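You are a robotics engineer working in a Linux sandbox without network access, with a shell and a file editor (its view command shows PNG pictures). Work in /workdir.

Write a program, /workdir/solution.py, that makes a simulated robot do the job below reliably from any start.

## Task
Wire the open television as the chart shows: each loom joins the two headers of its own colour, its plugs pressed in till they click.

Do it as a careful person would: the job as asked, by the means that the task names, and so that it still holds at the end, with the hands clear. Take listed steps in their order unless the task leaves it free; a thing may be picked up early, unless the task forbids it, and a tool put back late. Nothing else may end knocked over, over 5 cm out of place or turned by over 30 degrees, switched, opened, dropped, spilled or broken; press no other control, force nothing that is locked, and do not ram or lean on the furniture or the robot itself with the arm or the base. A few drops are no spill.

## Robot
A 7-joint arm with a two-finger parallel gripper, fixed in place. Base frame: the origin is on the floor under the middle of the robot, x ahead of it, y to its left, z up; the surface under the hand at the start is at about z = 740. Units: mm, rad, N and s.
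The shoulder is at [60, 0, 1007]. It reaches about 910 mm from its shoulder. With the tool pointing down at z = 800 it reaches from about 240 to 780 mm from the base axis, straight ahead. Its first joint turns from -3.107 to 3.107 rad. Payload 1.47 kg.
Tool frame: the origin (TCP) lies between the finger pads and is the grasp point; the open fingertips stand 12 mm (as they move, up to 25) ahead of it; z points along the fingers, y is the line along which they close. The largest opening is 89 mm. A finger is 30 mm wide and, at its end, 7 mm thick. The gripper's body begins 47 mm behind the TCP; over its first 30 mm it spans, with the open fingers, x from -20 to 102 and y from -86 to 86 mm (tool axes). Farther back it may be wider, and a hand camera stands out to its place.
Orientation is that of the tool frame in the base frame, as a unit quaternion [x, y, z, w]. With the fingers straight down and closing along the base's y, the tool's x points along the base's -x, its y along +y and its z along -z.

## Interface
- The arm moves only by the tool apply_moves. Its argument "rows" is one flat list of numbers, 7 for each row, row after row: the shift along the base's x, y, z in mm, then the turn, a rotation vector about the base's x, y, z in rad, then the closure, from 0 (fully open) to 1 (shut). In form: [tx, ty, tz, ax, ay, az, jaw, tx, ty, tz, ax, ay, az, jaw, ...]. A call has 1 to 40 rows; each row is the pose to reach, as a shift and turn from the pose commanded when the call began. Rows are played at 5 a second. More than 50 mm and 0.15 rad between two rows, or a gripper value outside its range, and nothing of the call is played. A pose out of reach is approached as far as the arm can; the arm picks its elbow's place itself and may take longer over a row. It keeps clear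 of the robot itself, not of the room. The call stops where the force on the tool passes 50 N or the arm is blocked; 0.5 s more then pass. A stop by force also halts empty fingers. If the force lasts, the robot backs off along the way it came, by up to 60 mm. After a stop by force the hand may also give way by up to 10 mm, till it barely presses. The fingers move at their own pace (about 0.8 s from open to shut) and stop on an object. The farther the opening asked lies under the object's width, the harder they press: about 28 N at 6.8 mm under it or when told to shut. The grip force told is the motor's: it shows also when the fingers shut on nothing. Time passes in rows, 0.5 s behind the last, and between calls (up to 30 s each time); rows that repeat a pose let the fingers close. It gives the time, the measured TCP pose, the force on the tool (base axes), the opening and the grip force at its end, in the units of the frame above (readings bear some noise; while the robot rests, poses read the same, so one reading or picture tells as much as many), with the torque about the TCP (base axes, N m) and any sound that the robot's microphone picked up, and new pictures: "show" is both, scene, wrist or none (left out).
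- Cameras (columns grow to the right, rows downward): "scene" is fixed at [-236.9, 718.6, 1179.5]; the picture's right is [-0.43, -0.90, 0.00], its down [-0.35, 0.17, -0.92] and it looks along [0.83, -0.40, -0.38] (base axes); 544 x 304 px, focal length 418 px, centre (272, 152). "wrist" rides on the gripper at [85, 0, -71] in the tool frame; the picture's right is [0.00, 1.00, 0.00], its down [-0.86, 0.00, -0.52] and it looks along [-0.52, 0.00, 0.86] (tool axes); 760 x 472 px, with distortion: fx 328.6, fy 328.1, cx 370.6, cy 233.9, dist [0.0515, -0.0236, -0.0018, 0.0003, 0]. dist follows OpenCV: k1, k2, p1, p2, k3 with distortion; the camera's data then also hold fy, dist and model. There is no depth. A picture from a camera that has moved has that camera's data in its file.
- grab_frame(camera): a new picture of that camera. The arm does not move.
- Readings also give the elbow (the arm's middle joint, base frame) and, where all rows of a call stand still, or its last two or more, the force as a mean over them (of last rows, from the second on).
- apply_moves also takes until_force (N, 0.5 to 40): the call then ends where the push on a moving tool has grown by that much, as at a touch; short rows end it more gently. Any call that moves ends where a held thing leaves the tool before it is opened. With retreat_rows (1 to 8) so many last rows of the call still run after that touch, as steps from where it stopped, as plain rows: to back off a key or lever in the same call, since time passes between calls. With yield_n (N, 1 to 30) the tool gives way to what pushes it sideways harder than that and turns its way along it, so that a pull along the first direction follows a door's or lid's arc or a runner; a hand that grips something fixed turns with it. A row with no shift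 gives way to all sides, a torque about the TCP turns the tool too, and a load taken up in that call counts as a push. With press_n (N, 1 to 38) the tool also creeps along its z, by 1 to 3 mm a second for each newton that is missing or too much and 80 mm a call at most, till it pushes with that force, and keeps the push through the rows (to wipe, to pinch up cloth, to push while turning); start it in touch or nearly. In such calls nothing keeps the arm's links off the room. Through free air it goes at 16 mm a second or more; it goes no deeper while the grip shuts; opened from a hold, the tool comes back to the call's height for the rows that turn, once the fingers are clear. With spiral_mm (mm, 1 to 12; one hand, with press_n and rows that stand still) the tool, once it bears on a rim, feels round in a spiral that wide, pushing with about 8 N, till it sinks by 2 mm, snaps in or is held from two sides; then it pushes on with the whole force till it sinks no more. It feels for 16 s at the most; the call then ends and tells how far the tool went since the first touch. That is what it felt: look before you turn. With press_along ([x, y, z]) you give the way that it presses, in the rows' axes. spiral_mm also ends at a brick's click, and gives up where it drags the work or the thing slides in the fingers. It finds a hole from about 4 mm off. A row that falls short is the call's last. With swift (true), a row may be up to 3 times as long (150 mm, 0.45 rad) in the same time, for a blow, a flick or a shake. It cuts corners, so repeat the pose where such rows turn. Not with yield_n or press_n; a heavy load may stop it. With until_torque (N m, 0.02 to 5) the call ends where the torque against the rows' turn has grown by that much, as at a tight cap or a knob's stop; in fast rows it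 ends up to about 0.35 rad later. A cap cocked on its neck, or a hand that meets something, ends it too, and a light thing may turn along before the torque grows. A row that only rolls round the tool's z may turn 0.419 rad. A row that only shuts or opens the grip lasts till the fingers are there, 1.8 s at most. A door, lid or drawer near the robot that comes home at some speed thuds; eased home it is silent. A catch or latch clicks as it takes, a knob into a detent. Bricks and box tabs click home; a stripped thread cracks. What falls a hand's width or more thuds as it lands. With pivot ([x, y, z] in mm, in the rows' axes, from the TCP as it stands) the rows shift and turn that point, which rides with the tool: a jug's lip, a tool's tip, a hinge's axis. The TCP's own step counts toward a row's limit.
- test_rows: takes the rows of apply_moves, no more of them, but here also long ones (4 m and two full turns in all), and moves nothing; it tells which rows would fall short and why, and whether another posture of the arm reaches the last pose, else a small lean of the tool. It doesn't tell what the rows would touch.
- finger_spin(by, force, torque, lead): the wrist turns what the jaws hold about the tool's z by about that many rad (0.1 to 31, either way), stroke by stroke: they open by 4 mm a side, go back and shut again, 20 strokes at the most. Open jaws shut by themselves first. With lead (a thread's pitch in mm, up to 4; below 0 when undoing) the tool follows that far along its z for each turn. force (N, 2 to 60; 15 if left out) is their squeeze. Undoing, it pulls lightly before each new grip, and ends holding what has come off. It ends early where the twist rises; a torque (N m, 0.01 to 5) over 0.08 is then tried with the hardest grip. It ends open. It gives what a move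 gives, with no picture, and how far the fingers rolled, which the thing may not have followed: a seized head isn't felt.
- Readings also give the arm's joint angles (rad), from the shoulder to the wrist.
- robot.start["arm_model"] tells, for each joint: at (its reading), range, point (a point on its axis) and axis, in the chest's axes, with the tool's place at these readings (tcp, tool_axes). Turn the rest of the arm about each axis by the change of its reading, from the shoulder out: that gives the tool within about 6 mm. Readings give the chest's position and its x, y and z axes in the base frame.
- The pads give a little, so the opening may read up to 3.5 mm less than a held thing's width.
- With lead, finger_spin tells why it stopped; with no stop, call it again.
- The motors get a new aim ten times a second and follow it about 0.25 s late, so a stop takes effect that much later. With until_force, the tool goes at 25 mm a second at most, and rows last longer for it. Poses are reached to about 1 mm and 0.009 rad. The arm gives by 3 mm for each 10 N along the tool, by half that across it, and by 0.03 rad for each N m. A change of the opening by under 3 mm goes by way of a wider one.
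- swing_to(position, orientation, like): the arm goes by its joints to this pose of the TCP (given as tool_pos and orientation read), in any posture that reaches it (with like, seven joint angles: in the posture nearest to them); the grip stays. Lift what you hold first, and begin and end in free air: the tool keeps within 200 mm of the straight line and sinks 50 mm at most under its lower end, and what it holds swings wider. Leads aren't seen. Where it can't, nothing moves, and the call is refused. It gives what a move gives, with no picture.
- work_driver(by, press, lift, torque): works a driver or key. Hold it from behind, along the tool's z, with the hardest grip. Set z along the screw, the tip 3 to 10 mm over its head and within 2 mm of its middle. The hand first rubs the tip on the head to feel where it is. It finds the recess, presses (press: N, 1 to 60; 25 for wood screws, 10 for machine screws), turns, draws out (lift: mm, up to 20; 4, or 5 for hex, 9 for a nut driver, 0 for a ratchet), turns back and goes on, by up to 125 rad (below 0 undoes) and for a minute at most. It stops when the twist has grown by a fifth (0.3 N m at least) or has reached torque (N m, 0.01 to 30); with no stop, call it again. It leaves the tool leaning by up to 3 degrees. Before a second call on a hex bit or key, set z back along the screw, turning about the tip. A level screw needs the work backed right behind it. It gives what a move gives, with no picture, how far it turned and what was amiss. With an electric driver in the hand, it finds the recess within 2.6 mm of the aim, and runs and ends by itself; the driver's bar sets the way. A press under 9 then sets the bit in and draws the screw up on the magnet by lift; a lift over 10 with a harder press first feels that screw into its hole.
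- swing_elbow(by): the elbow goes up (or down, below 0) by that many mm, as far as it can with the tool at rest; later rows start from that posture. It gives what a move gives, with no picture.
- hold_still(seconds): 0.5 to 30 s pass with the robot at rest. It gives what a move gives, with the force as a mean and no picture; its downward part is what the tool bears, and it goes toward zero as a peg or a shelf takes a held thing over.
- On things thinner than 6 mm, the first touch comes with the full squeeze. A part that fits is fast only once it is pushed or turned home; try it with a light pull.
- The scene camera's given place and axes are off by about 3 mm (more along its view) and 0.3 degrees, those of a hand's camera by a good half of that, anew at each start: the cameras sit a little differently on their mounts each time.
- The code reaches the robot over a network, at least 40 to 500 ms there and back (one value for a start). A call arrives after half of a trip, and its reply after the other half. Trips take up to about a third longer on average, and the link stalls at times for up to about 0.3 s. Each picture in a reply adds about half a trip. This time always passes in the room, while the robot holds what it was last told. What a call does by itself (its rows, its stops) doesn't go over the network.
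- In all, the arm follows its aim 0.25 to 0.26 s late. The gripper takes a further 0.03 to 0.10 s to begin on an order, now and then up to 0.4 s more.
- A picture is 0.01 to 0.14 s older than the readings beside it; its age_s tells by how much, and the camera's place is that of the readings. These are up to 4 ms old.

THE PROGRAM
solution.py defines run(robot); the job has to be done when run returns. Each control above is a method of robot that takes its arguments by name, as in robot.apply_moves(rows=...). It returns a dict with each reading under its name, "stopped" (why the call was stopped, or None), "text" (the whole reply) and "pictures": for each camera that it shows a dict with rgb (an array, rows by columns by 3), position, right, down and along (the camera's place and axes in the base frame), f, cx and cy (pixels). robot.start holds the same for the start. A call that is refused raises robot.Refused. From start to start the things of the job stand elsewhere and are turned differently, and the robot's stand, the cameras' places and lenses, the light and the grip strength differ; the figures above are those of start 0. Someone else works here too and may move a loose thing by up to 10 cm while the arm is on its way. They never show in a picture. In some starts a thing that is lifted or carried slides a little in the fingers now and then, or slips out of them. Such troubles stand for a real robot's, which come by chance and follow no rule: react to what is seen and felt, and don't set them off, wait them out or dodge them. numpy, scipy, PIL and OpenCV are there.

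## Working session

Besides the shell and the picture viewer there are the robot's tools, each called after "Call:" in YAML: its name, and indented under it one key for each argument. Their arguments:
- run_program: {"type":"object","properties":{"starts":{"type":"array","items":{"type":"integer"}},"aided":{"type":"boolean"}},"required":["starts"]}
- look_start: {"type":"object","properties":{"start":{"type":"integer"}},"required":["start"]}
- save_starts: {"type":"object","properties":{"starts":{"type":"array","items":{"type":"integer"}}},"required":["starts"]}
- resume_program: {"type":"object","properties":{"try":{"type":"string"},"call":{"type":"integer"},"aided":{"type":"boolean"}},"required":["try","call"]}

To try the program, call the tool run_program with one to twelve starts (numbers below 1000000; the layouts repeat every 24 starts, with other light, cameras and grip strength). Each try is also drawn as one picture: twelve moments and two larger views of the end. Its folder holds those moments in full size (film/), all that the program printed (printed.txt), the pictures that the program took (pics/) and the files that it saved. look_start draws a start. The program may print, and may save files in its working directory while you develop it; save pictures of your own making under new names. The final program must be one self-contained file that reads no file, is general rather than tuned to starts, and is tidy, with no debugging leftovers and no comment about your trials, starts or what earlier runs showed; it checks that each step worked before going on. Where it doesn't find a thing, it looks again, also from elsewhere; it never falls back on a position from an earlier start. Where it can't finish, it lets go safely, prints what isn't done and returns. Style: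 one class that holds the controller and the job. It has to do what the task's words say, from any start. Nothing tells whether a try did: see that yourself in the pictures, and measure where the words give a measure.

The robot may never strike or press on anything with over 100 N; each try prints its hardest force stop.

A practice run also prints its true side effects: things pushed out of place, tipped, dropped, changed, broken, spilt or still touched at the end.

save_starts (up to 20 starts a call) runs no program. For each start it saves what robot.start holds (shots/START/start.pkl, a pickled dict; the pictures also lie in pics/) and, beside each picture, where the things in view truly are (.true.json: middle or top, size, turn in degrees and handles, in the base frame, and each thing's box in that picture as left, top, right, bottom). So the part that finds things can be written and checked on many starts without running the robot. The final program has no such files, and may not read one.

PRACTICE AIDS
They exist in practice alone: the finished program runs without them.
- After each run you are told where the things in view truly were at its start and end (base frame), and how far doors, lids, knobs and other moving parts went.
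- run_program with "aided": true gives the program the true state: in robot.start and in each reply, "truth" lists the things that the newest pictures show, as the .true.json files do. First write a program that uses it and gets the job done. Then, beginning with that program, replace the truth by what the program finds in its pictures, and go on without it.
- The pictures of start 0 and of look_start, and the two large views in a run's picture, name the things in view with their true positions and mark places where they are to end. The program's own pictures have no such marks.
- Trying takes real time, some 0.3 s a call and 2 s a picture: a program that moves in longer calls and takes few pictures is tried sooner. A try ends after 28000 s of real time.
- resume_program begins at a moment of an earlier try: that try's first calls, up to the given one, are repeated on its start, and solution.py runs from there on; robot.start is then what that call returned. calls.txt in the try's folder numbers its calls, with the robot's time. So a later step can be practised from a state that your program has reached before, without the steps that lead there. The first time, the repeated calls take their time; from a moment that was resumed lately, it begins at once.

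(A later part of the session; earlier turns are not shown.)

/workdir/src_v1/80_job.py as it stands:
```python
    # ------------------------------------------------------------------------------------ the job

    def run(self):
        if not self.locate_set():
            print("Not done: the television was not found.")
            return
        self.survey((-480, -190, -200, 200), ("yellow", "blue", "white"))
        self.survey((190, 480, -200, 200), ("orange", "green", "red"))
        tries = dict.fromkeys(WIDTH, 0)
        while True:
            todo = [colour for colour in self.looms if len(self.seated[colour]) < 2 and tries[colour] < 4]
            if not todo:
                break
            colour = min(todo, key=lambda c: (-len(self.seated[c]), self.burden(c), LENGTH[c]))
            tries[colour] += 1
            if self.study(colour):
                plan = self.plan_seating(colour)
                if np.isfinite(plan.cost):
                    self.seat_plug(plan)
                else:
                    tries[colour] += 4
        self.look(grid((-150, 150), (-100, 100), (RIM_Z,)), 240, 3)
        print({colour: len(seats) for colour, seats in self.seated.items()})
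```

```bash
cd /workdir && cat src/60_ctrl.py src/65_know.py
```

```text
# ----------------------------------------------------------------------------------------- the job

class TelevisionWirer:
    """Drives the arm and its hand camera, and wires the set loom by loom."""

    def __init__(self, robot):
        self.robot = robot
        self.reply = robot.start
        self.opening = FULL_OPENING
        self.random = np.random.default_rng(0)
        self.bench = pose(place=(0, 0, TABLE_Z))
        self.mount = make_view(robot.start["pictures"]["wrist"], self.tool_in_base).camera
        self.relief = cv2.dilate(fixed_relief(), np.ones((3, 3)))
        self.ground = cv2.erode(fixed_relief(), np.ones((5, 5)))
        self.balance = np.ones(3)
        self.heard, self.views, self.missed_picks, self.missed_seats = "", [], [], []
        self.looms, self.seated = {}, {colour: {} for colour in WIDTH}

    # ------------------------------------------------------------------------------------ moving

    @property
    def tool_in_base(self):
        return pose(Rotation.from_quat(self.reply["orientation"]).as_matrix(), self.reply["tool_pos"])

    @property
    def tool(self):
        return inverse(self.bench) @ self.tool_in_base

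    @property
    def shoulder(self):
        return carry(inverse(self.bench), SHOULDER)

    def reachable(self, tools, slack=0.0):
        span, _ = arm_posture(tools, self.shoulder)
        ends = carry(self.bench @ tools, [(0, 0, TIP), (110, 0, -80)])
        return (span < REACH - slack) & (span > 230) & (np.linalg.norm(ends[..., :2], axis=-1).min(-1) > 230)

    def wrist_now(self):
        """The last joint's angle as arm_posture tells it, on the side of its stop where it truly is."""
        joint = self.reply["joint angles"][6]
        return joint + wrap(arm_posture(self.tool, self.shoulder)[1] - joint)

    def turn_between(self, start, goal, wrist):
        """The turn about the vertical from pose to pose that keeps the last joint off its stop."""
        before, after = (arm_posture(tool, self.shoulder)[1] for tool in (start, goal))
        roll = np.where(abs(wrap(after - before)) < 0.12, wrap(after - before), after - wrist)
        return wrap(lean_and_heading(goal)[1] - lean_and_heading(start)[1] + roll) - roll

    def note(self, reply):
        self.reply = reply
        self.heard += str(reply.get("heard") or "")

    def play(self, tools, show="none", **options):
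        """Go through the poses, a row for each; False if the arm stopped on the way."""
        for first in range(0, len(tools), 40):
            now, aims = self.tool_in_base, self.bench @ np.asarray(tools[first:first + 40])
            rows = np.column_stack([aims[:, :3, 3] - now[:3, 3], rotvec(aims[:, :3, :3] @ now[:3, :3].T),
                                    np.full(len(aims), 1 - self.opening / FULL_OPENING)])
            self.note(self.robot.apply_moves(rows=rows.ravel().tolist(),
                                             show=show if first + 40 >= len(tools) else "none", **options))
            if self.reply["stopped"] or "out of reach" in self.reply["text"]:
                return False
        return True

    def blend(self, start, goal, turn, shares):
        """Poses between two poses, with the given turn about the vertical in all."""
        (lean, heading), (last_lean, _) = lean_and_heading(start), lean_and_heading(goal)
        return pose(tool_turn(lean + np.outer(shares, last_lean - lean), heading + shares * turn),
                    start[:3, 3] + np.outer(shares, goal[:3, 3] - start[:3, 3]))

    def paced(self, path, step, angle):
        """Rows along a path that begins at the tool, none longer than the step or the angle."""
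        turns = rotvec(path[1:, :3, :3] @ np.swapaxes(path[:-1, :3, :3], 1, 2))
        shifts = np.diff(path[:, :3, 3], axis=0)
        spent = np.cumsum(np.r_[0, np.maximum(np.linalg.norm(shifts, axis=1) / step,
                                              np.linalg.norm(turns, axis=1) / angle) + 1e-6])
        marks = np.interp(np.linspace(0, spent[-1], int(spent[-1]) + 2)[1:], spent, np.arange(len(path)))
        index = np.minimum(marks.astype(int), len(path) - 2)
        share = (marks - index)[:, None]
        return pose(rot(turns[index] * share) @ path[index, :3, :3], path[index, :3, 3] + shifts[index] * share)

    def move(self, *goals, step=25.0, rest=0, **options):
        """Go straight through nearby poses, and stay for some rows at the last."""
        rows = list(self.paced(np.array([self.tool, *goals]), step, 0.12))
        return self.play(rows + rows[-1:] * rest, **options)

    def free_path(self, start, goal, turn):
        """A path between two poses in free air, bowed as far as the chart and the reach ask."""
        shares = np.linspace(0, 1, 41)
        straight = self.blend(start, goal, turn, shares)
        bow = np.minimum(np.minimum(shares, 1 - shares) * 5, 1)[:, None]
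        inward = unit((self.shoulder - straight[20, :3, 3]) * (1, 1, 0))
        bows = grid((0, 20, 50, 100, -50, -100), (0, -30, -80), (0, 30, 80))
        bows = np.outer(bows[:, 0], inward) + bows * (0, 1, 1)
        paths = shifted(straight, bows[:, None] * bow)
        room = clearance(self.relief, paths, hand_points(self.reply["opening"]))
        wanted = min(room[0, 0], room[0, -1], 30) - 2
        faults = 10 * (room < wanted).sum(1) + (~self.reachable(paths, -3)).sum(1)
        return paths[np.argmin(faults + np.linalg.norm(bows, axis=1) / 300)]

    def travel(self, goal, show="none"):
        """Take the empty hand through free air to a pose."""
        for _ in range(3):
            if abs(self.reply["joint angles"][6] - self.wrist_now()) > 0.25:
                self.raise_elbow()
            path = self.free_path(self.tool, goal, self.turn_between(self.tool, goal, self.wrist_now()))
            rows = list(self.paced(path, 60, 0.28))
            if self.play(rows + rows[-1:] * (1 if show == "none" else 4), show, swift=True):
                return True
            self.raise_elbow()
        return False

    def raise_elbow(self):
        """Bring an elbow that has wandered sideways back over the arm, with the tool at rest."""
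        joints = self.reply["joint angles"]
        flange = carry(self.tool_in_base, (0, 0, -HAND_LENGTH)) - SHOULDER
        like = (np.arctan2(flange[1], flange[0]), joints[1], 0, joints[3], 0, joints[5], self.wrist_now())
        try:
            self.note(self.robot.swing_to(position=list(self.reply["tool_pos"]), like=[float(q) for q in like],
                                          orientation=list(self.reply["orientation"])))
        except self.robot.Refused:
            pass

    # ----------------------------------------------------------------------------------- looking

    def view(self):
        """The hand camera's picture from the pose that the tool has now."""
        pictures = self.reply.get("pictures") or {}
        if "wrist" not in pictures:
            pictures = self.robot.grab_frame(camera="wrist")["pictures"]
        view = make_view(pictures["wrist"], self.bench)
        view.tool, view.camera = self.tool_in_base, self.mount
        for half, inner, outer, back, front in finger_sections(self.reply["opening"]):
            for side in (1, -1):
                box = grid((-half - 1, half + 1), (side * (inner - 0.3), side * (outer + 1)), (back, front + 1))
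                cv2.fillConvexPoly(view.seen, cv2.convexHull(np.rint(project(view, box)).astype(np.int32)), 0)
        view.camera = inverse(self.bench) @ view.tool @ self.mount
        develop(view, self.balance)
        return view

    def viewpoint(self, points, distance, others, wrist=None):
        """A nearby tool pose that shows the points, from another side than the other views do."""
        count, target = 2500, (points.min(0) + points.max(0)) / 2
        draw = self.random.uniform
        lean = self.random.normal(0, 0.22, (count, 3)) * (1, 1, 0)
        turn = tool_turn(lean, draw(-np.pi, np.pi, count))
        sight = unit(np.column_stack([draw(-0.6, 0.6, count), draw(-0.5, 0.05, count), np.ones(count)]))
        local = carry(self.mount, sight * distance * draw(0.9, 1.25, (count, 1)))
        tools = pose(turn, target - np.einsum("nij,nj->ni", turn, local))
        hand = hand_points(FULL_OPENING)
        _, joint = arm_posture(tools, self.shoulder)
        good = (self.reachable(tools, 8) & (abs(joint) < 2.8) & (clearance(self.relief, tools, hand) > 45)
                & (carry(tools, hand)[..., 2].min(1) > 65))
        cameras = tools @ self.mount
        local = carry(inverse(cameras), points)
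        across, down = local[..., 0] / local[..., 2], local[..., 1] / local[..., 2]
        shown = (abs(across) < 1.02) & (down > -0.64) & (down < np.where(abs(across) < 0.33, 0.6, 0.14))
        offset = cameras[:, :3, 3] - target
        side = unit(offset)
        cost = (30 * (1 - shown.mean(1)) + 12 * abs(np.arccos(side[:, 2]) - 0.47)
                + 4 * np.linalg.norm(offset, axis=1) / distance + 1.5 * np.linalg.norm(lean, axis=1)
                + abs(joint - (self.wrist_now() if wrist is None else wrist))
                + np.linalg.norm(tools[:, :3, 3] - self.tool[:3, 3], axis=1) / 250)
        for view in others:
            cost += 14 * np.maximum(0.78 - np.arccos(np.clip(side @ unit(view.camera[:3, 3] - target), -1, 1)), 0)
        return tools[good][cost[good].argmin()] if good.any() else None

    def look(self, points, distance, count, others=(), wrist=None):
        """Take more views of the points, each from its own side."""
        views = list(others)
        self.opening = FULL_OPENING
        for attempt in range(count + 3):
            goal = self.viewpoint(np.atleast_2d(points), distance, views[-3:], wrist)
            if goal is None:
                distance *= 1.3
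            elif self.travel(goal, "wrist"):
                views.append(self.view())
            if len(views) == len(others) + count:
                break
        return views

    # ------------------------------------------------------------------------- finding the set

    def locate_set(self):
        """Find the television, then fit its frame and the hand camera's mount to the headers."""
        floor = pose(place=(0, 0, TABLE_Z))
        corners = grid((-150, 150), (-100, 100), (RIM_Z,))
        for _ in range(6):
            views = [make_view(picture, floor) for picture in self.reply["pictures"].values()]
            score, frame = find_set(views, (200, 0), 700, 6, np.radians(np.arange(0, 360, 5)))
            if score > 0.35:
                self.bench = floor @ frame
                views = self.look(corners, 260, 1)
                for wrist in np.sign(self.wrist_now()) * np.array([1.3, 0, -1.3]):
                    views = self.look(corners, 240, 1, views, wrist)
                if len(views) > 2 and self.fit_set(views):
                    return True
            self.move(self.tool @ pose(about("z", -0.8 * np.sign(self.wrist_now())), (0, 0, -20)), show="both")
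        return False

    def fit_set(self, views):
        bench = self.bench @ find_set(views, (0, 0), 60, 2, np.radians(np.arange(-5, 5.1, 1)))[1]
        mount = self.mount
        headers = [(colour, np.array(place)) for colour in HEADERS for place in HEADERS[colour]]

        def adopt(x):
            self.bench = bench @ pose(about("z", x[3] / 100), x[:3])
            self.mount = mount @ pose(rot(x[7:] / 300), x[4:7])
            for view in views:
                view.camera = inverse(self.bench) @ view.tool @ self.mount

        def misfit(x):
            adopt(x)
            return np.r_[np.concatenate([project(view, place) - pixel for view, place, pixel in marks]),
                         0.3 * x[2], 0.2 * x[4:]]

        x = np.zeros(10)
        for span, step in ((8, 0.4), (2, 0.2), (1, 0.1)):
            adopt(x)
            marks = []
            for view, (colour, place) in itertools.product(views, headers):
                score = rim_match(view, colour, place, span, step)
                if score is not None and score.max() > 0.25:
                    marks.append((view, np.r_[place, RIM_Z], project(view, np.r_[place + peak(score, step), RIM_Z])))
            if len(marks) < 16:
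                break
            x = least_squares(misfit, x, loss="soft_l1", f_scale=0.3).x
        if len(marks) >= 16 and np.median(abs(misfit(x))) < 0.6:
            self.balance = MAT_COLOUR / mat_colour(views)
            return True
        adopt(np.zeros(10))
        return False


    # ------------------------------------------------------------------------- knowing the looms

    def loom_points(self, colour):
        loom = self.looms[colour]
        return np.vstack([loom.lead] + [plug_points(colour, plug) for plug in loom.ends])

    def find(self, colour, views, box=None):
        """A loom as the views show it, sought in the box or else near where it was."""
        if box is None:
            points = self.loom_points(colour)
            box = np.column_stack([points.min(0) - 90, points.max(0) + 90]).ravel()[:4]
        return find_loom(views, colour, box, list(self.seated[colour].values()), self.ground, self.random)

    def search(self, zones):
        """Look over parts of the table till the places of all looms are known."""
        for zone in zones:
            wanted = [colour for colour in WIDTH if colour not in self.looms or not self.looms[colour].sure]
            if all(colour in self.looms and self.looms[colour].score > 1 for colour in wanted):
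                break
            views = self.look(grid(zone[:2], np.linspace(*zone[2:], 3), (10,)), 300, 3)
            for colour in wanted:
                loom, known = self.find(colour, views, np.add(zone, (-40, 40, -50, 40))), self.looms.get(colour)
                if loom and loom.score + loom.sure > (known.score + known.sure if known else 0.8):
                    self.looms[colour] = loom

    def study(self, colour):
        """Look closely at a loom and its neighbours; it is forgotten if it isn't seen near where it was."""
        views, points = [], self.loom_points(colour)
        for count in (3, 2, 3):
            distance = np.clip(0.75 * np.linalg.norm(np.ptp(points, axis=0)) + 70, 190, 300)
            views = self.views = self.look(points, distance, count, views)[-4:]
            loom = self.find(colour, views)
            if loom is None:
                break
            self.looms[colour] = loom
            points = self.loom_points(colour)
            if loom.sure:
                break
        near = cKDTree(points)
        for other in self.looms:
            if other != colour and near.query(self.loom_points(other))[0].min() < 45:
                seen = self.find(other, views)
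                if seen and seen.sure:
                    self.looms[other] = seen
        if not self.seated[colour] and (loom is None or loom.score < 0.8):
            del self.looms[colour]

    def obstacles(self, held=None, colours=WIDTH):
        """Points on the plugs but the given one and on the stiff roots of seated leads; points on the leads."""
        hard, soft = [np.empty((0, 3))], [np.empty((0, 3))]
        for colour, loom in self.looms.items():
            seats = list(self.seated[colour].values())
            hard += [plug_points(colour, plug) for plug in loom.plugs + seats if plug is not held]
            hard += [root - LEAD_RADIUS * UP for root in (loom.lead[:5], loom.lead[-5:])[:len(seats)]]
            soft += [loom.lead] * (colour in colours)
        return np.vstack(hard), np.vstack(soft)

    def burden(self, colour):
        """How many other loose looms lie over a loom or its headers."""
        points = np.vstack([self.loom_points(colour)]
                           + [level_patch((*place, BOARD_Z), 16, 8, 4).reshape(-1, 3) for place in HEADERS[colour]])
        count = 0
        for other in self.looms:
            if other != colour and len(self.seated[other]) < 2:
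                above = self.loom_points(other)[:, None] - points
                count += ((np.linalg.norm(above[..., :2], axis=2) < 3) & (above[..., 2] > 1)).any()
        return count

    def seat_scores(self, seats, distance):
        """Look at the given headers: for each, how well the pictures show its plug in it."""
        poses = np.array([self.seated[colour][header] for colour, header in seats])
        views = self.look(carry(poses, grid(*[(-10, 10)] * 3)).reshape(-1, 3), distance, 3)
        return [np.mean([plug_support(view, colour, seat[None], 0.6)[0] for view in showing(views, seat[:3, 3])] or [0])
                for (colour, _), seat in zip(seats, poses)]

    def inspect(self):
        """Make sure that the plugs that clicked are still in their headers; False if one has come out."""
        seats = [(colour, header) for colour in WIDTH for header in self.seated[colour]]
        doubts = [seat for seat, score in zip(seats, self.seat_scores(seats, 240) if seats else ()) if score < 0.12]
        gone = [seat for seat in doubts if self.seat_scores([seat], 170)[0] < -0.03]
        for colour, header in gone:
            del self.seated[colour][header]
        return not gone
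```

```bash
cd /workdir && cat src/70_plan.py src/75_act.py src/80_job.py src/99_run.py
```

```text
    # ----------------------------------------------------------------------------------- planning

    def posture_cost(self, tools):
        """How awkward the tool poses are for the arm; infinite where it can't take them."""
        span, joint = arm_posture(tools, self.shoulder)
        lean = lean_of(tools)
        cost = 4 * lean ** 2 + 0.8 * lean + 5 * ramp(abs(joint), 2.8, 3.1) + 3 * ramp(span, REACH - 12, REACH)
        return np.where(self.reachable(tools) & (lean < 1), cost, np.inf)

    def pick_cost(self, tools, width, opening, hard, soft):
        """How risky it is to come down to each tool pose and shut the fingers on a thing so wide."""
        room = np.minimum(clearance(self.relief, tools, hand_points(opening)), finger_gap(tools, opening, opening, hard))
        cost = (self.posture_cost(tools) + 3 * ramp(room, 3.5, 0.5) + 3 * (finger_gap(tools, 0, opening, hard) < 0)
                + 4 * ramp(finger_gap(tools, width, opening, soft), 3.5, -3))
        for missed in self.missed_picks:
            cost += 1.5 * (apart(tools, missed) < 25) + 3 * (apart(tools, missed) < 5)
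        return np.where((room > 0.5) & self.reachable(tools @ pose(place=(0, 0, -STAND_OFF))), cost, np.inf)

    def best_picks(self, colour, plug, grips):
        """For each grip: the best tool pose to take the plug with it, the opening for it and the cost."""
        width, obstacles = WIDTH[colour], self.obstacles(plug)
        picks, openings, costs = plug @ grips, np.zeros(len(grips)), np.full(len(grips), np.inf)
        for skew in np.roll(rings((0.16, 0.32), 4), 1, axis=1):
            angle = np.linalg.norm(skew)
            opening = width + 7 + 12 * angle
            tools = plug @ pose(rot(skew), BODY) @ pose(place=-BODY) @ grips
            cost = self.pick_cost(tools, width, opening, *obstacles) + 1.5 * width * angle ** 2 + 2 * angle
            better = cost < costs
            picks[better], openings[better], costs[better] = tools[better], opening, cost[better]
        return picks, openings, costs

    def seating_cost(self, colour, plug, seat, grips):
        """For each grip, how awkward it is to press the plug home with it."""
        tools, opening = seat @ grips, WIDTH[colour] + 7
        hard, soft = self.obstacles(plug, set(WIDTH) - {colour})
        room = np.minimum(clearance(self.relief, tools, hand_points(opening)) - 1.5,
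                          finger_gap(tools, opening, opening, hard))
        cost = (self.posture_cost(tools) + np.maximum(2 - room, 0) * 1.5
                + ramp(finger_gap(tools, WIDTH[colour], opening, soft), 2, -4)
                + 2.5 * sum(np.allclose(seat, missed) for missed in self.missed_seats))
        return np.where((room > -2) & self.reachable(shifted(tools, 20 * UP)), cost, np.inf)

    def landing_cost(self, colour, leads, places):
        """How hard it will be to see and take a plug, with its lead, at each place where it may be laid."""
        around = places[:, None] + rings((10, 20, 30), 12)
        height = height_at(self.relief, around)
        trouble = (2.5 * (height > BOARD_Z + 1) + 4 * (height > RIM_Z) + 10 * (height > 45)
                   + 3 * (height > np.percentile(height, 25, axis=1, keepdims=True) + 9)
                   + 20 * ~inside(around, TABLE, -10) + 5 * (around[..., 1] > 115)
                   + 5 * sum(plug_gap(colour, place, around) < 8 for place in HEADERS[colour]))
        trouble += {"green": 3 * sum(inside(around, board) for board in GREEN_BOARDS), "white": 2 * (height == 20),
                    "orange": 2 * inside(around, POWER_BOARD)}.get(colour, 0)
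        cost = np.zeros(len(places))
        for other in set(self.looms) - {colour}:
            near = cKDTree(self.loom_points(other)[:, :2])
            trouble += 5 * (near.query(around[..., :2])[0] < 8)
            cost += (near.query(leads[..., :2])[0].min(1) < 8) * (0.3 if len(self.seated[other]) == 2 else 2)
        tools = pose(about("z", np.arange(around.shape[1])) @ DOWN, around * (1, 1, 0) + 80 * UP)
        return cost + (trouble + 5 * ~self.reachable(tools)).mean(1)

    def layings(self, colour, links, held):
        """Ways for a loom to lie, each under its own pull, with one plug standing at the given pose."""
        pulls = rings((0.15, 0.35), 8)
        leads, plugs, _ = bend(links, pulls=np.vstack([pulls, pulls - 0.1 * UP]))
        sagged, leads, plugs = plugs[len(pulls):], carry(held, leads[:len(pulls)] + LEAD_ROOT * UP), held @ plugs[:len(pulls)]
        plugs[:, 2, 3] = height_at(self.ground, plugs[:, :3, 3]) + 10
        tilts = sagged[:, 2, :2] / sagged[:, 2, 3:] * (held - plugs)[:, 2, 3:] / (0.35, 0.6)
        costs = (self.landing_cost(colour, leads, plugs[:, :3, 3]) + np.minimum(dot(tilts, tilts), 4)
                 + 5 * dot(pulls, pulls) + apart(plugs, plugs[0]) / 150)
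        return [SimpleNamespace(pull=pull, lead=lead, plug=plug, cost=cost)
                for pull, lead, plug, cost in zip(pulls, leads, plugs, costs)]

    def routes(self, colour, links, anchor, start, seat):
        """The turns that take a loom's second plug to its seat, and how awkwardly the lead lies after each."""
        turns = wrap(heading_of(seat) - heading_of(start)) + 2 * np.pi * np.arange(-1, 2)
        shares = ramp(np.arange(40), 3, 25)
        places = swing(anchor[:3, 3], start[:3, 3], seat[:3, 3], shares)
        places[28:, 2] = SEAT_Z
        leads, _, strain = bend(links, ways=inverse(anchor) @ pose(about("z", heading_of(start) + np.outer(turns, shares)),
                                                                   places))
        costs = 8 * strain + abs(leads[..., 2]).max(1) / 30 + 0.12 * turns ** 2
        leads = carry(anchor, leads + LEAD_ROOT * UP)
        for other, header in itertools.product(WIDTH, (0, 1)):
            gap = plug_gap(other, HEADERS[other][header], leads[:, 8:-8] if other == colour else leads).min(1)
            taken = header in self.seated[other] or np.allclose(HEADERS[other][header], anchor[:2, 3])
            costs += ramp(gap, 8, 0) if taken else 7 * ramp(gap, 26, 2) ** 2
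        return turns, leads, costs + 2 * ramp(leads[..., 1].max(1), CHART_FOOT, CHART_FOOT + 40)

    def plan_seating(self, colour):
        """The cheapest way to take one of a loom's loose plugs and press it into a free header."""
        loom, anchor = self.looms[colour], next(iter(self.seated[colour].values()), None)
        grips, grip_costs = width_grips()
        best = SimpleNamespace(cost=np.inf, risk=np.inf)
        for plug in loom.plugs:
            picks, openings, risks = self.best_picks(colour, plug, grips)
            links = rest_shape(loom, plug if anchor is None else loom.ends[0])
            for header, way in itertools.product({0, 1} - set(self.seated[colour]), (0, 1)):
                seat = seat_pose(colour, header, way)
                costs = grip_costs + risks + self.seating_cost(colour, plug, seat, grips)
                turns = self.turn_between(picks, seat @ grips, arm_posture(picks, self.shoulder)[1])
                if anchor is None:
                    laying = min(self.layings(colour, links, seat), key=lambda one: one.cost)
                    costs += laying.cost + 0.1 * abs(turns) + min(
                        self.routes(colour, links, seat, laying.plug, seat_pose(colour, 1 - header, last))[2].min()
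                        for last in (0, 1))
                else:
                    windings, leads, route_costs = self.routes(colour, links, anchor, plug, seat)
                    route = abs(turns[:, None] - windings).argmin(1)
                    costs += route_costs[route]
                    laying = SimpleNamespace(lead=leads[route[costs.argmin()]])
                index = costs.argmin()
                if costs[index] < best.cost:
                    best = SimpleNamespace(colour=colour, plug=plug, width=WIDTH[colour], pick=picks[index],
                                           opening=openings[index], grip=grips[index], links=links, header=header,
                                           goal=seat, laying=laying, cost=costs[index],
                                           risk=(grip_costs + risks)[index])
        return best

    def plan_shifting(self, colour):
        """The cheapest way to take a loom by its lead, near a loose plug, in order to lay it out better."""
        loom, anchored = self.looms[colour], len(self.seated[colour])
        hard = np.vstack(self.obstacles(None, set(WIDTH) - {colour}))
        best = SimpleNamespace(risk=np.inf)
        for end, index, opening in itertools.product(range(anchored, 2), range(4, len(loom.lead) - 14, 2), (16, 11)):
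            plug, (lead, support) = loom.ends[end], (part[::1 - 2 * end] for part in (loom.lead, loom.support))
            picks, risks = lead_picks(lead[index - 2:index + 3].mean(0), unit(lead[index + 3] - lead[index - 3]))
            grips = inverse(plug) @ picks
            risks += (self.pick_cost(picks, 0, opening, hard, hard) + index / 6 + (opening < 16)
                      + 6 * ramp(support[index - 3:index + 4].mean(), 0.5, 0) + 4 * ramp(lean_of(grips), 0.5, 2.2))
            if risks.min() < best.risk:
                best = SimpleNamespace(colour=colour, plug=plug, width=2 * LEAD_RADIUS, pick=picks[risks.argmin()],
                                       opening=opening, grip=grips[risks.argmin()], header=None, risk=risks.min(),
                                       links=rest_shape(loom, loom.ends[0] if anchored else plug))
        return best

    def plan_rest(self, plan):
        """Choose a clear place where the held plug is set down, as upright as the grip allows."""
        colour = plan.colour
        if self.seated[colour]:
            layings = self.layings(colour, plan.links, self.looms[colour].ends[0])
            goals = np.array([laying.plug for laying in layings])
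            costs = np.array([laying.cost for laying in layings])
        else:
            x, y, heading = grid((-380, -320, -260, 260, 320, 380), (-50, 0, 50), np.arange(8) * np.pi / 4).T
            goals = pose(about("z", heading), np.column_stack([x, y, 0 * x + MAT_Z + 10]))
            lead, far, _ = bend(plan.links, pulls=np.zeros((1, 3)))
            leads, plugs = carry(goals, lead[0] + LEAD_ROOT * UP), goals @ far
            layings = [SimpleNamespace(pull=np.zeros(3), lead=lead, plug=plug) for lead, plug in zip(leads, plugs)]
            costs = sum(self.landing_cost(colour, leads, ends[:, :3, 3]) for ends in (goals, plugs))
        lean = lean_and_heading(goals @ plan.grip)[0]
        goals[:, :3, :3] = rot(-unit(lean) * max(lean_of(plan.grip) - 0.7, 0)) @ goals[:, :3, :3]
        room = np.minimum(clearance(self.relief, goals @ plan.grip, hand_points(plan.width + 7)) - 1,
                          clearance(self.relief, goals, plug_corners(colour)))
        goals[:, 2, 3] += 1 - room
        tools = goals @ plan.grip
        costs += (np.minimum(self.posture_cost(tools), 50) + apart(tools, self.tool) / 300
                  + 0.2 * self.turn_between(self.tool, tools, self.wrist_now()) ** 2)
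        plan.goal, plan.laying = goals[costs.argmin()], layings[costs.argmin()]

    def side_approach(self, plan, tried):
        """The level shift from which the plug is best slid over its header, so as to push leads off it."""
        colour, seat = plan.colour, shifted(plan.goal, 8 * UP)
        hard, soft = self.obstacles(plan.plug, set(WIDTH) - {colour})
        nose = grid(np.linspace(-0.5, 0.5, 7) * (plan.width - 2), (-3, 3), (-10,))

        def cost(offset):
            plugs = shifted(seat, np.outer(np.linspace(1, 0, 9), offset))
            gaps = plug_gap(colour, plugs[:, None, :2, 3], soft).min(1, initial=99)
            room = min(clearance(self.relief, plugs, nose).min(),
                       plug_gap(colour, plugs[:-1, None, :2, 3], hard).min(initial=99) - 1,
                       finger_gap(plugs @ plan.grip, plan.width, plan.width, hard).min())
            length = np.linalg.norm(offset)
            return (6 * ramp(gaps[0], 3.5 + length / 6, 0.5) + length * (1 + 3 * (gaps < 2).mean()) / 40 + 9 * (room < 0.5)
                    + sum(3 * ramp(np.linalg.norm(unit(offset) - unit(other)), 1.2, 0) for other in tried))

        return min(rings((12, 18, 24, 32), 16), key=cost)

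    # ----------------------------------------------------------------------------------- handling

    def grip_to(self, opening):
        self.opening = opening
        self.play([self.tool] * 2)

    def holding(self, width):
        return max(width - 3.6, 0.8) < self.reply["opening"] < width + 1.6

    def within_reach(self, tools):
        """The poses, each leaned about its fingertips or drawn forward as little as reach and room ask."""
        tips = carry(tools, (0, 0, TIP))
        outward = unit(np.cross(tips - self.shoulder, UP))
        ways = grid(np.arange(0, 0.8, 0.04), (0, 0.08, 0.16, 0.3), (0, 15, 40, 80))
        ways = ways[np.argsort(ways @ (1, 1, 0.008))]
        out = []
        for tool, tip, axis in zip(tools, tips, outward):
            trials = pose(rot(np.outer(ways[:, 0], axis) + np.outer(ways[:, 1], (1, 0, 0))),
                          tip - np.outer(ways[:, 2], (0, 1, 0))) @ shifted(tool, -tip)
            good = self.reachable(trials, 2) & (clearance(self.relief, trials, hand_points(0)[-24:]) > 5)
            out.append(trials[good.argmax()])
        return np.array(out)

    def let_go(self, width):
        """Open the fingers a little and draw them back and up."""
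        self.grip_to(min(max(width + 7, self.reply["opening"] + 5 * (self.opening == 0)), FULL_OPENING))
        back = self.tool @ pose(place=(0, 0, -20))
        self.move(*self.within_reach(np.array([back, shifted(back, 55 * UP)])), step=15)

    def confirm_plug(self, plan):
        """Check from close by that the plug is still there, and bring the pick in line with it."""
        view = self.view()
        views = showing(self.views, plan.plug[:3, 3]) + [view]
        poses, _ = climb(plan.plug[None], lambda poses: plug_score(views, plan.colour, poses, 0.4, self.ground),
                         self.random, (0.5, 0.4, 0.3, 0.2, 0.15), 80)
        plan.pick = poses[0] @ inverse(plan.plug) @ plan.pick
        return plug_support(view, plan.colour, poses, 0.4)[0] > 0.1

    def take(self, plan):
        """Go down on a plug or its lead and shut the fingers; True if they hold it."""
        self.opening = plan.opening
        before = plan.pick @ pose(place=(0, 0, -STAND_OFF))
        if not (self.travel(self.within_reach(shifted(before, 30 * UP)[None])[0]) and self.move(before, rest=3)
                and (plan.header is None or self.confirm_plug(plan))):
            return False
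        self.move(plan.pick @ pose(place=(0, 0, -20)), step=12, rest=2)
        self.move(plan.pick, step=4, rest=1, until_force=TOUCH)
        if apart(self.tool, plan.pick) > 3:
            return False
        self.grip_to(0)
        return self.holding(plan.width)

    def carry_through(self, tools, step, **options):
        """Go through the poses with the held thing; False if it is held back or lost."""
        width = self.reply["opening"]
        return self.move(*self.within_reach(tools), step=step, **options) and self.holding(width)

    def transfer(self, plan):
        """Carry the held plug to a place over its goal, in a way that lays its lead out as planned."""
        loom, laying = self.looms[plan.colour], plan.laying
        start, end = self.tool, shifted(plan.goal @ plan.grip, HOVER * UP)
        middle = inverse(plan.grip)[:3, 3]
        here, there, shares = carry(start, middle), carry(end, middle), np.linspace(0, 1, 25)
        tools = self.blend(start, end, self.turn_between(start, end, self.wrist_now()), shares)
        loom.lead = laying.lead
        if self.seated[plan.colour]:
            loom.ends[1] = plan.plug = plan.goal
            loom.plugs = [plan.goal]
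            tools = shifted(tools, swing(loom.ends[0][:3, 3], here, there, shares) - carry(tools, middle))
            return self.carry_through(np.array([shifted(start, 10 * UP), *tools]), 10, until_force=TUG)
        loom.ends = loom.plugs = [plan.goal, laying.plug]
        plan.plug = plan.goal
        rise = hanging_arc(plan.links) @ about("z", heading_of(start @ inverse(plan.grip))).T
        rise = here + np.vstack([12 * UP, rise[rise[:, 2] > 20] - rise[0]])
        fall = laying.plug[:3, 3] + hanging_arc(plan.links, laying.pull) @ about("z", heading_of(plan.goal)).T
        fall = np.vstack([there, fall[fall[:, 2] > there[2] + 8]])[::-1]
        height = max(rise[-1, 2] + 70, fall[0, 2] + 55, 0.6 * LENGTH[plan.colour] + 80)
        places = np.linspace((*rise[-1, :2], height), (*fall[0, :2], height), len(shares))
        return (self.carry_through(shifted(start, rise - here), 10, until_force=TUG)
                and self.carry_through(shifted(tools, places - carry(tools, middle)), 22, rest=2)
                and self.carry_through(shifted(end, fall - there), 12))

    def press_home(self, plan):
        """Slide the held plug over its header and press till it clicks."""
        seat, tried = plan.goal @ plan.grip, []
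        for spiral in (4, 7):
            tried.append(self.side_approach(plan, tried))
            side = tried[-1]
            self.move(shifted(seat, side + HOVER * UP), shifted(seat, side + 22 * UP), step=12, rest=2)
            self.move(*shifted(seat, np.array([side, -3 * unit(side), 0 * side]) + 8 * UP), step=4, rest=2,
                      until_force=TOUCH)
            if self.reply["stopped"]:
                self.move(shifted(self.tool, 4 * UP), shifted(seat, (self.tool - seat)[2, 3] * UP + 4 * UP), step=4,
                          rest=2, until_force=2 * TOUCH)
            if self.holding(plan.width) and np.linalg.norm((self.tool - seat)[:2, 3]) < 3:
                self.play([self.tool] * 5, press_n=15, spiral_mm=spiral, press_along=[0, 0, -1])
                if "snap" in str(self.reply.get("heard")):
                    return True
            self.move(shifted(self.tool, 10 * UP), shifted(seat, HOVER * UP), step=10)
            if not self.holding(plan.width):
                break
        return False

    def set_down(self, plan):
        """Put the held plug down in a clear place, or where it is if its lead holds it back."""
        self.plan_rest(plan)
        if self.transfer(plan):
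            goal = plan.goal @ plan.grip
        else:
            held = carry(inverse(plan.grip), plug_corners(plan.colour))
            room = clearance(self.relief, self.tool, np.vstack([held, hand_points(plan.width + 7)]))
            goal = shifted(self.tool, (1 - room) * UP)
        if self.holding(plan.width):
            self.move(goal, step=5, until_force=TOUCH)

    def handle(self, plan):
        """Take what the plan says, seat it if it has a header or else set it down, and let go."""
        if not self.take(plan):
            self.missed_picks.append(plan.pick)
        elif plan.header is not None and self.transfer(plan) and self.press_home(plan):
            self.seated[plan.colour][plan.header] = plan.goal
            self.looms[plan.colour].plugs = self.looms[plan.colour].plugs[1:]
        elif self.holding(plan.width):
            if plan.header is not None:
                self.missed_seats.append(plan.goal)
            self.set_down(plan)
        self.let_go(plan.width)

    def press_again(self, colour):
        """Press on a loom's seated plugs with the shut fingertips."""
        for seat in self.seated[colour].values():
            tools = seat @ pose(about("z", np.arange(4) * np.pi / 2) @ DOWN, (TIP + 10) * UP)
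            tool = tools[self.posture_cost(tools).argmin()]
            self.opening = 0
            if self.travel(shifted(tool, 55 * UP)):
                self.move(shifted(tool, 3 * UP), step=5, until_force=TOUCH)
                self.play([self.tool] * 8, press_n=14)
                self.move(shifted(tool, 55 * UP))

    # ------------------------------------------------------------------------------------ the job

    def unfinished(self):
        return [colour for colour in WIDTH if len(self.seated[colour]) < 2]

    def next_loom(self, colours):
        """A loom that is half in goes first; else the one that lies free and will be least in the way."""
        return next((colour for colour in colours if self.seated[colour]), None) or min(
            colours, key=lambda colour: (6 * self.burden(colour) + min(self.plan_seating(colour).cost, 15)
                                         + LENGTH[colour] / 50))

    def wire(self, colour):
        """Work on a loom till both its plugs are home, it is lost from sight or the tries are spent."""
        shifts = 0
        for _ in range(8):
            self.study(colour)
            if colour not in self.looms or colour not in self.unfinished():
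                return
            plan, worth = self.plan_seating(colour), 4.5 + 3 * shifts
            if plan.risk > worth:
                shifting = self.plan_shifting(colour)
                if plan.risk > worth + shifting.risk / 2:
                    plan, shifts = shifting, shifts + 1
            if np.isfinite(plan.risk):
                self.heard = ""
                self.handle(plan)
                if "pop" in self.heard and self.inspect():
                    for other in WIDTH:
                        self.press_again(other)

    def run(self):
        try:
            if self.locate_set():
                self.search(ZONES)
                for _ in range(3):
                    waiting = self.unfinished()
                    while set(waiting) & set(self.looms):
                        colour = self.next_loom([colour for colour in waiting if colour in self.looms])
                        waiting.remove(colour)
                        self.wire(colour)
                        if colour not in self.looms:
                            self.search(sorted(ZONES, key=lambda zone: abs(np.mean(zone[:2]) - self.tool[0, 3])))
                    self.inspect()
                    if not self.unfinished():
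                        break
                    self.search(ZONES)
        except self.robot.Refused as refusal:
            print("A move was refused:", refusal)
            self.let_go(self.reply["opening"])
        for colour in self.unfinished():
            print(f"Not done: {2 - len(self.seated[colour])} of the {colour} loom's plugs not seated.")

def run(robot):
    TelevisionWirer(robot).run()
```

```bash
cd /workdir && cat dev.py build.sh pr.sh ed.py; ls runs | tail -12
```

```text
# ---- DEV
import pickle as _pk, time as _tm, traceback as _tb
np.set_printoptions(suppress=True, linewidth=200, precision=2)
class _Log:
    def __init__(s, r):
        s.r = r; s.start = r.start; s.Refused = r.Refused; s.n = 0; s.t0 = _tm.time(); s.tc = 0
        s.f = open('log.pkl', 'wb'); s.put('start', {}, r.start)
    def put(s, name, kw, o):
        who = [f.name for f in _tb.extract_stack() if f.filename.endswith('solution.py')]
        _pk.dump(dict(n=s.n, call=name, kw=kw, o=o, who=who), s.f); s.f.flush()
    def __getattr__(s, name):
        def f(**kw):
            t = _tm.time(); o = getattr(s.r, name)(**kw); s.tc += _tm.time() - t
            s.n += 1; s.put(name, kw, o)
            if 'out of reach' in o['text'] or (o.get('stopped') and not any(k in kw for k in ('press_n',))):
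                print('  !call', s.n, [l[:60] for l in o['text'].split('\n') if 'out of reach' in l or 'stopped' in l])
            if o.get('heard') and o['heard'] != 'snap': print('  !call', s.n, 'heard', o['heard'])
            return o
        return f
def _yt(P): return '(%.0f %.0f %.0f y%.0f t%.0f)' % (*P[:3, 3], np.degrees(heading_of(P)), np.degrees(np.arccos(np.clip(P[2, 2], -1, 1))))
def _say(*a): print('%4d %4.0fs' % (_L.n, _W.reply['time']), *a)
def _state(tag, **kw):
    _pk.dump(dict(n=_L.n, tag=tag, looms=_W.looms, seated=_W.seated, bench=_W.bench, mount=_W.mount, balance=_W.balance, **kw), _S); _S.flush()
def _bare(p): return SimpleNamespace(**{k: v for k, v in vars(p).items() if k != 'view'})
def _after(name, f):
    if not hasattr(TelevisionWirer, name): return
    g = getattr(TelevisionWirer, name)
    def h(s, *a, **k):
        r = g(s, *a, **k); f(s, r, *a, **k); return r
    setattr(TelevisionWirer, name, h)
def _lm(s, c): return c + (' %s %.2f ' % ('sure' if s.looms[c].sure else 'UNSURE', s.looms[c].score) + ' '.join(map(_yt, s.looms[c].plugs)) if c in s.looms else ' LOST')
def _plan(s, p):
    g = inverse(p.grip); m = carry(g, BODY)
    if p.header is None: _say('SHIFT', p.colour, _yt(p.plug), 'risk %.1f at %.0f lean %.0f' % (p.risk, np.linalg.norm(m - (0, 0, TIP)), np.degrees(lean_of(p.pick))))
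    else: _say('plan', _yt(p.plug), '->', _yt(p.goal), 'cost %.1f risk %.1f pitch %.0f shift %.0f depth %.1f open %.0f lean %.0f q7 %.1f>%.1f' % (p.cost, p.risk, np.degrees(np.arctan2(g[0, 2], -g[2, 2])), m[0], TIP - m[2], p.opening - p.width, np.degrees(lean_of(p.pick)), arm_posture(p.pick, s.shoulder)[1], arm_posture(p.goal @ p.grip, s.shoulder)[1]), ('land ' + _yt(p.laying.plug) + ' %.1f pull %.2f' % (p.laying.cost, np.linalg.norm(p.laying.pull))) if hasattr(p.laying, 'plug') else '')
    _state('plan', plan=_bare(p))
def _before(name, f):
    g = getattr(TelevisionWirer, name)
    def h(s, *a, **k):
        f(s, *a, **k); return g(s, *a, **k)
    setattr(TelevisionWirer, name, h)
_before('handle', _plan)
_after('locate_set', lambda s, r: _pk.dump((s.bench, s.mount), open('cal.pkl', 'wb')))
_after('search', lambda s, r, z: (_say('search', ' | '.join(_lm(s, c) for c in s.unfinished())), _state('survey')))
_after('study', lambda s, r, c, *a: (_say('study', _lm(s, c)), _state('study', colour=c)))
_after('plan_rest', lambda s, r, p: (_say('REST', _yt(p.goal)), _state('rest', plan=_bare(p))))
_after('side_approach', lambda s, r, p, t: (t or r.any()) and _say('SWEEP', len(t), r[:2].round()))
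_after('seat_scores', lambda s, r, a, d: _say('seats', np.round(r, 2)))
_after('confirm_plug', lambda s, r, p: r or _say('NOT CONFIRMED'))
_after('take', lambda s, r, p: r or _say('TAKE FAILED', s.reply['opening']))
_after('transfer', lambda s, r, *a: r or _say('TRANSFER FAILED', s.reply['opening'], s.reply['stopped']))
_after('press_home', lambda s, r, p: _say('seated' if r else 'PRESS FAILED', (s.tool @ inverse(p.grip) - p.goal)[:3, 3].round(1)))
def run(robot):
    global _L, _W, _S
    _S = open('state.pkl', 'wb')
    _L = _Log(robot); _W = TelevisionWirer(_L)
    try: _W.run()
    finally: _state('end'); print('SEATED', sum(map(len, _W.seated.values())), 'at', _W.reply['time']); print('real %.0f s, in calls %.0f s, cpu %.0f' % (_tm.time() - _L.t0, _L.tc, _tm.process_time()))
#!/bin/bash
cat src/[1-8]*.py > core.py
if [ "$1" = dev ]; then cat core.py dev.py > solution.py; else cat core.py src/99_run.py > solution.py; fi
python -c "import ast;ast.parse(open('solution.py').read())" && wc -l solution.py
#!/bin/bash
# unusual lines of runs
for r in "$@"; do echo "== $r"; grep -v -E "study [a-z]+ sure|s plan |s seated|^real" $r/printed.txt | sed -E "s/\['stopped in row ([0-9]+): the force on the tool changed.*/guard row \1/" | cut -c1-${W:-130} | head -${N:-25}; done
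def sub(f,*pairs):
    s=open(f).read()
    for a,b in pairs:
        assert s.count(a)==1,(s.count(a),a)
        s=s.replace(a,b)
    open(f,'w').write(s)
def between(f,a,b,new):
    s=open(f).read(); assert s.count(a)==1,(s.count(a),a); i=s.index(a); j=s.index(b,i+1) if b else len(s)
    open(f,'w').write(s[:i]+new+s[j:])
013_start20
013_start4
013_start5
013_start8
014_start0
014_start17
014_start5
014_start8
015_start24
015_start29
015_start32
015_start41
```

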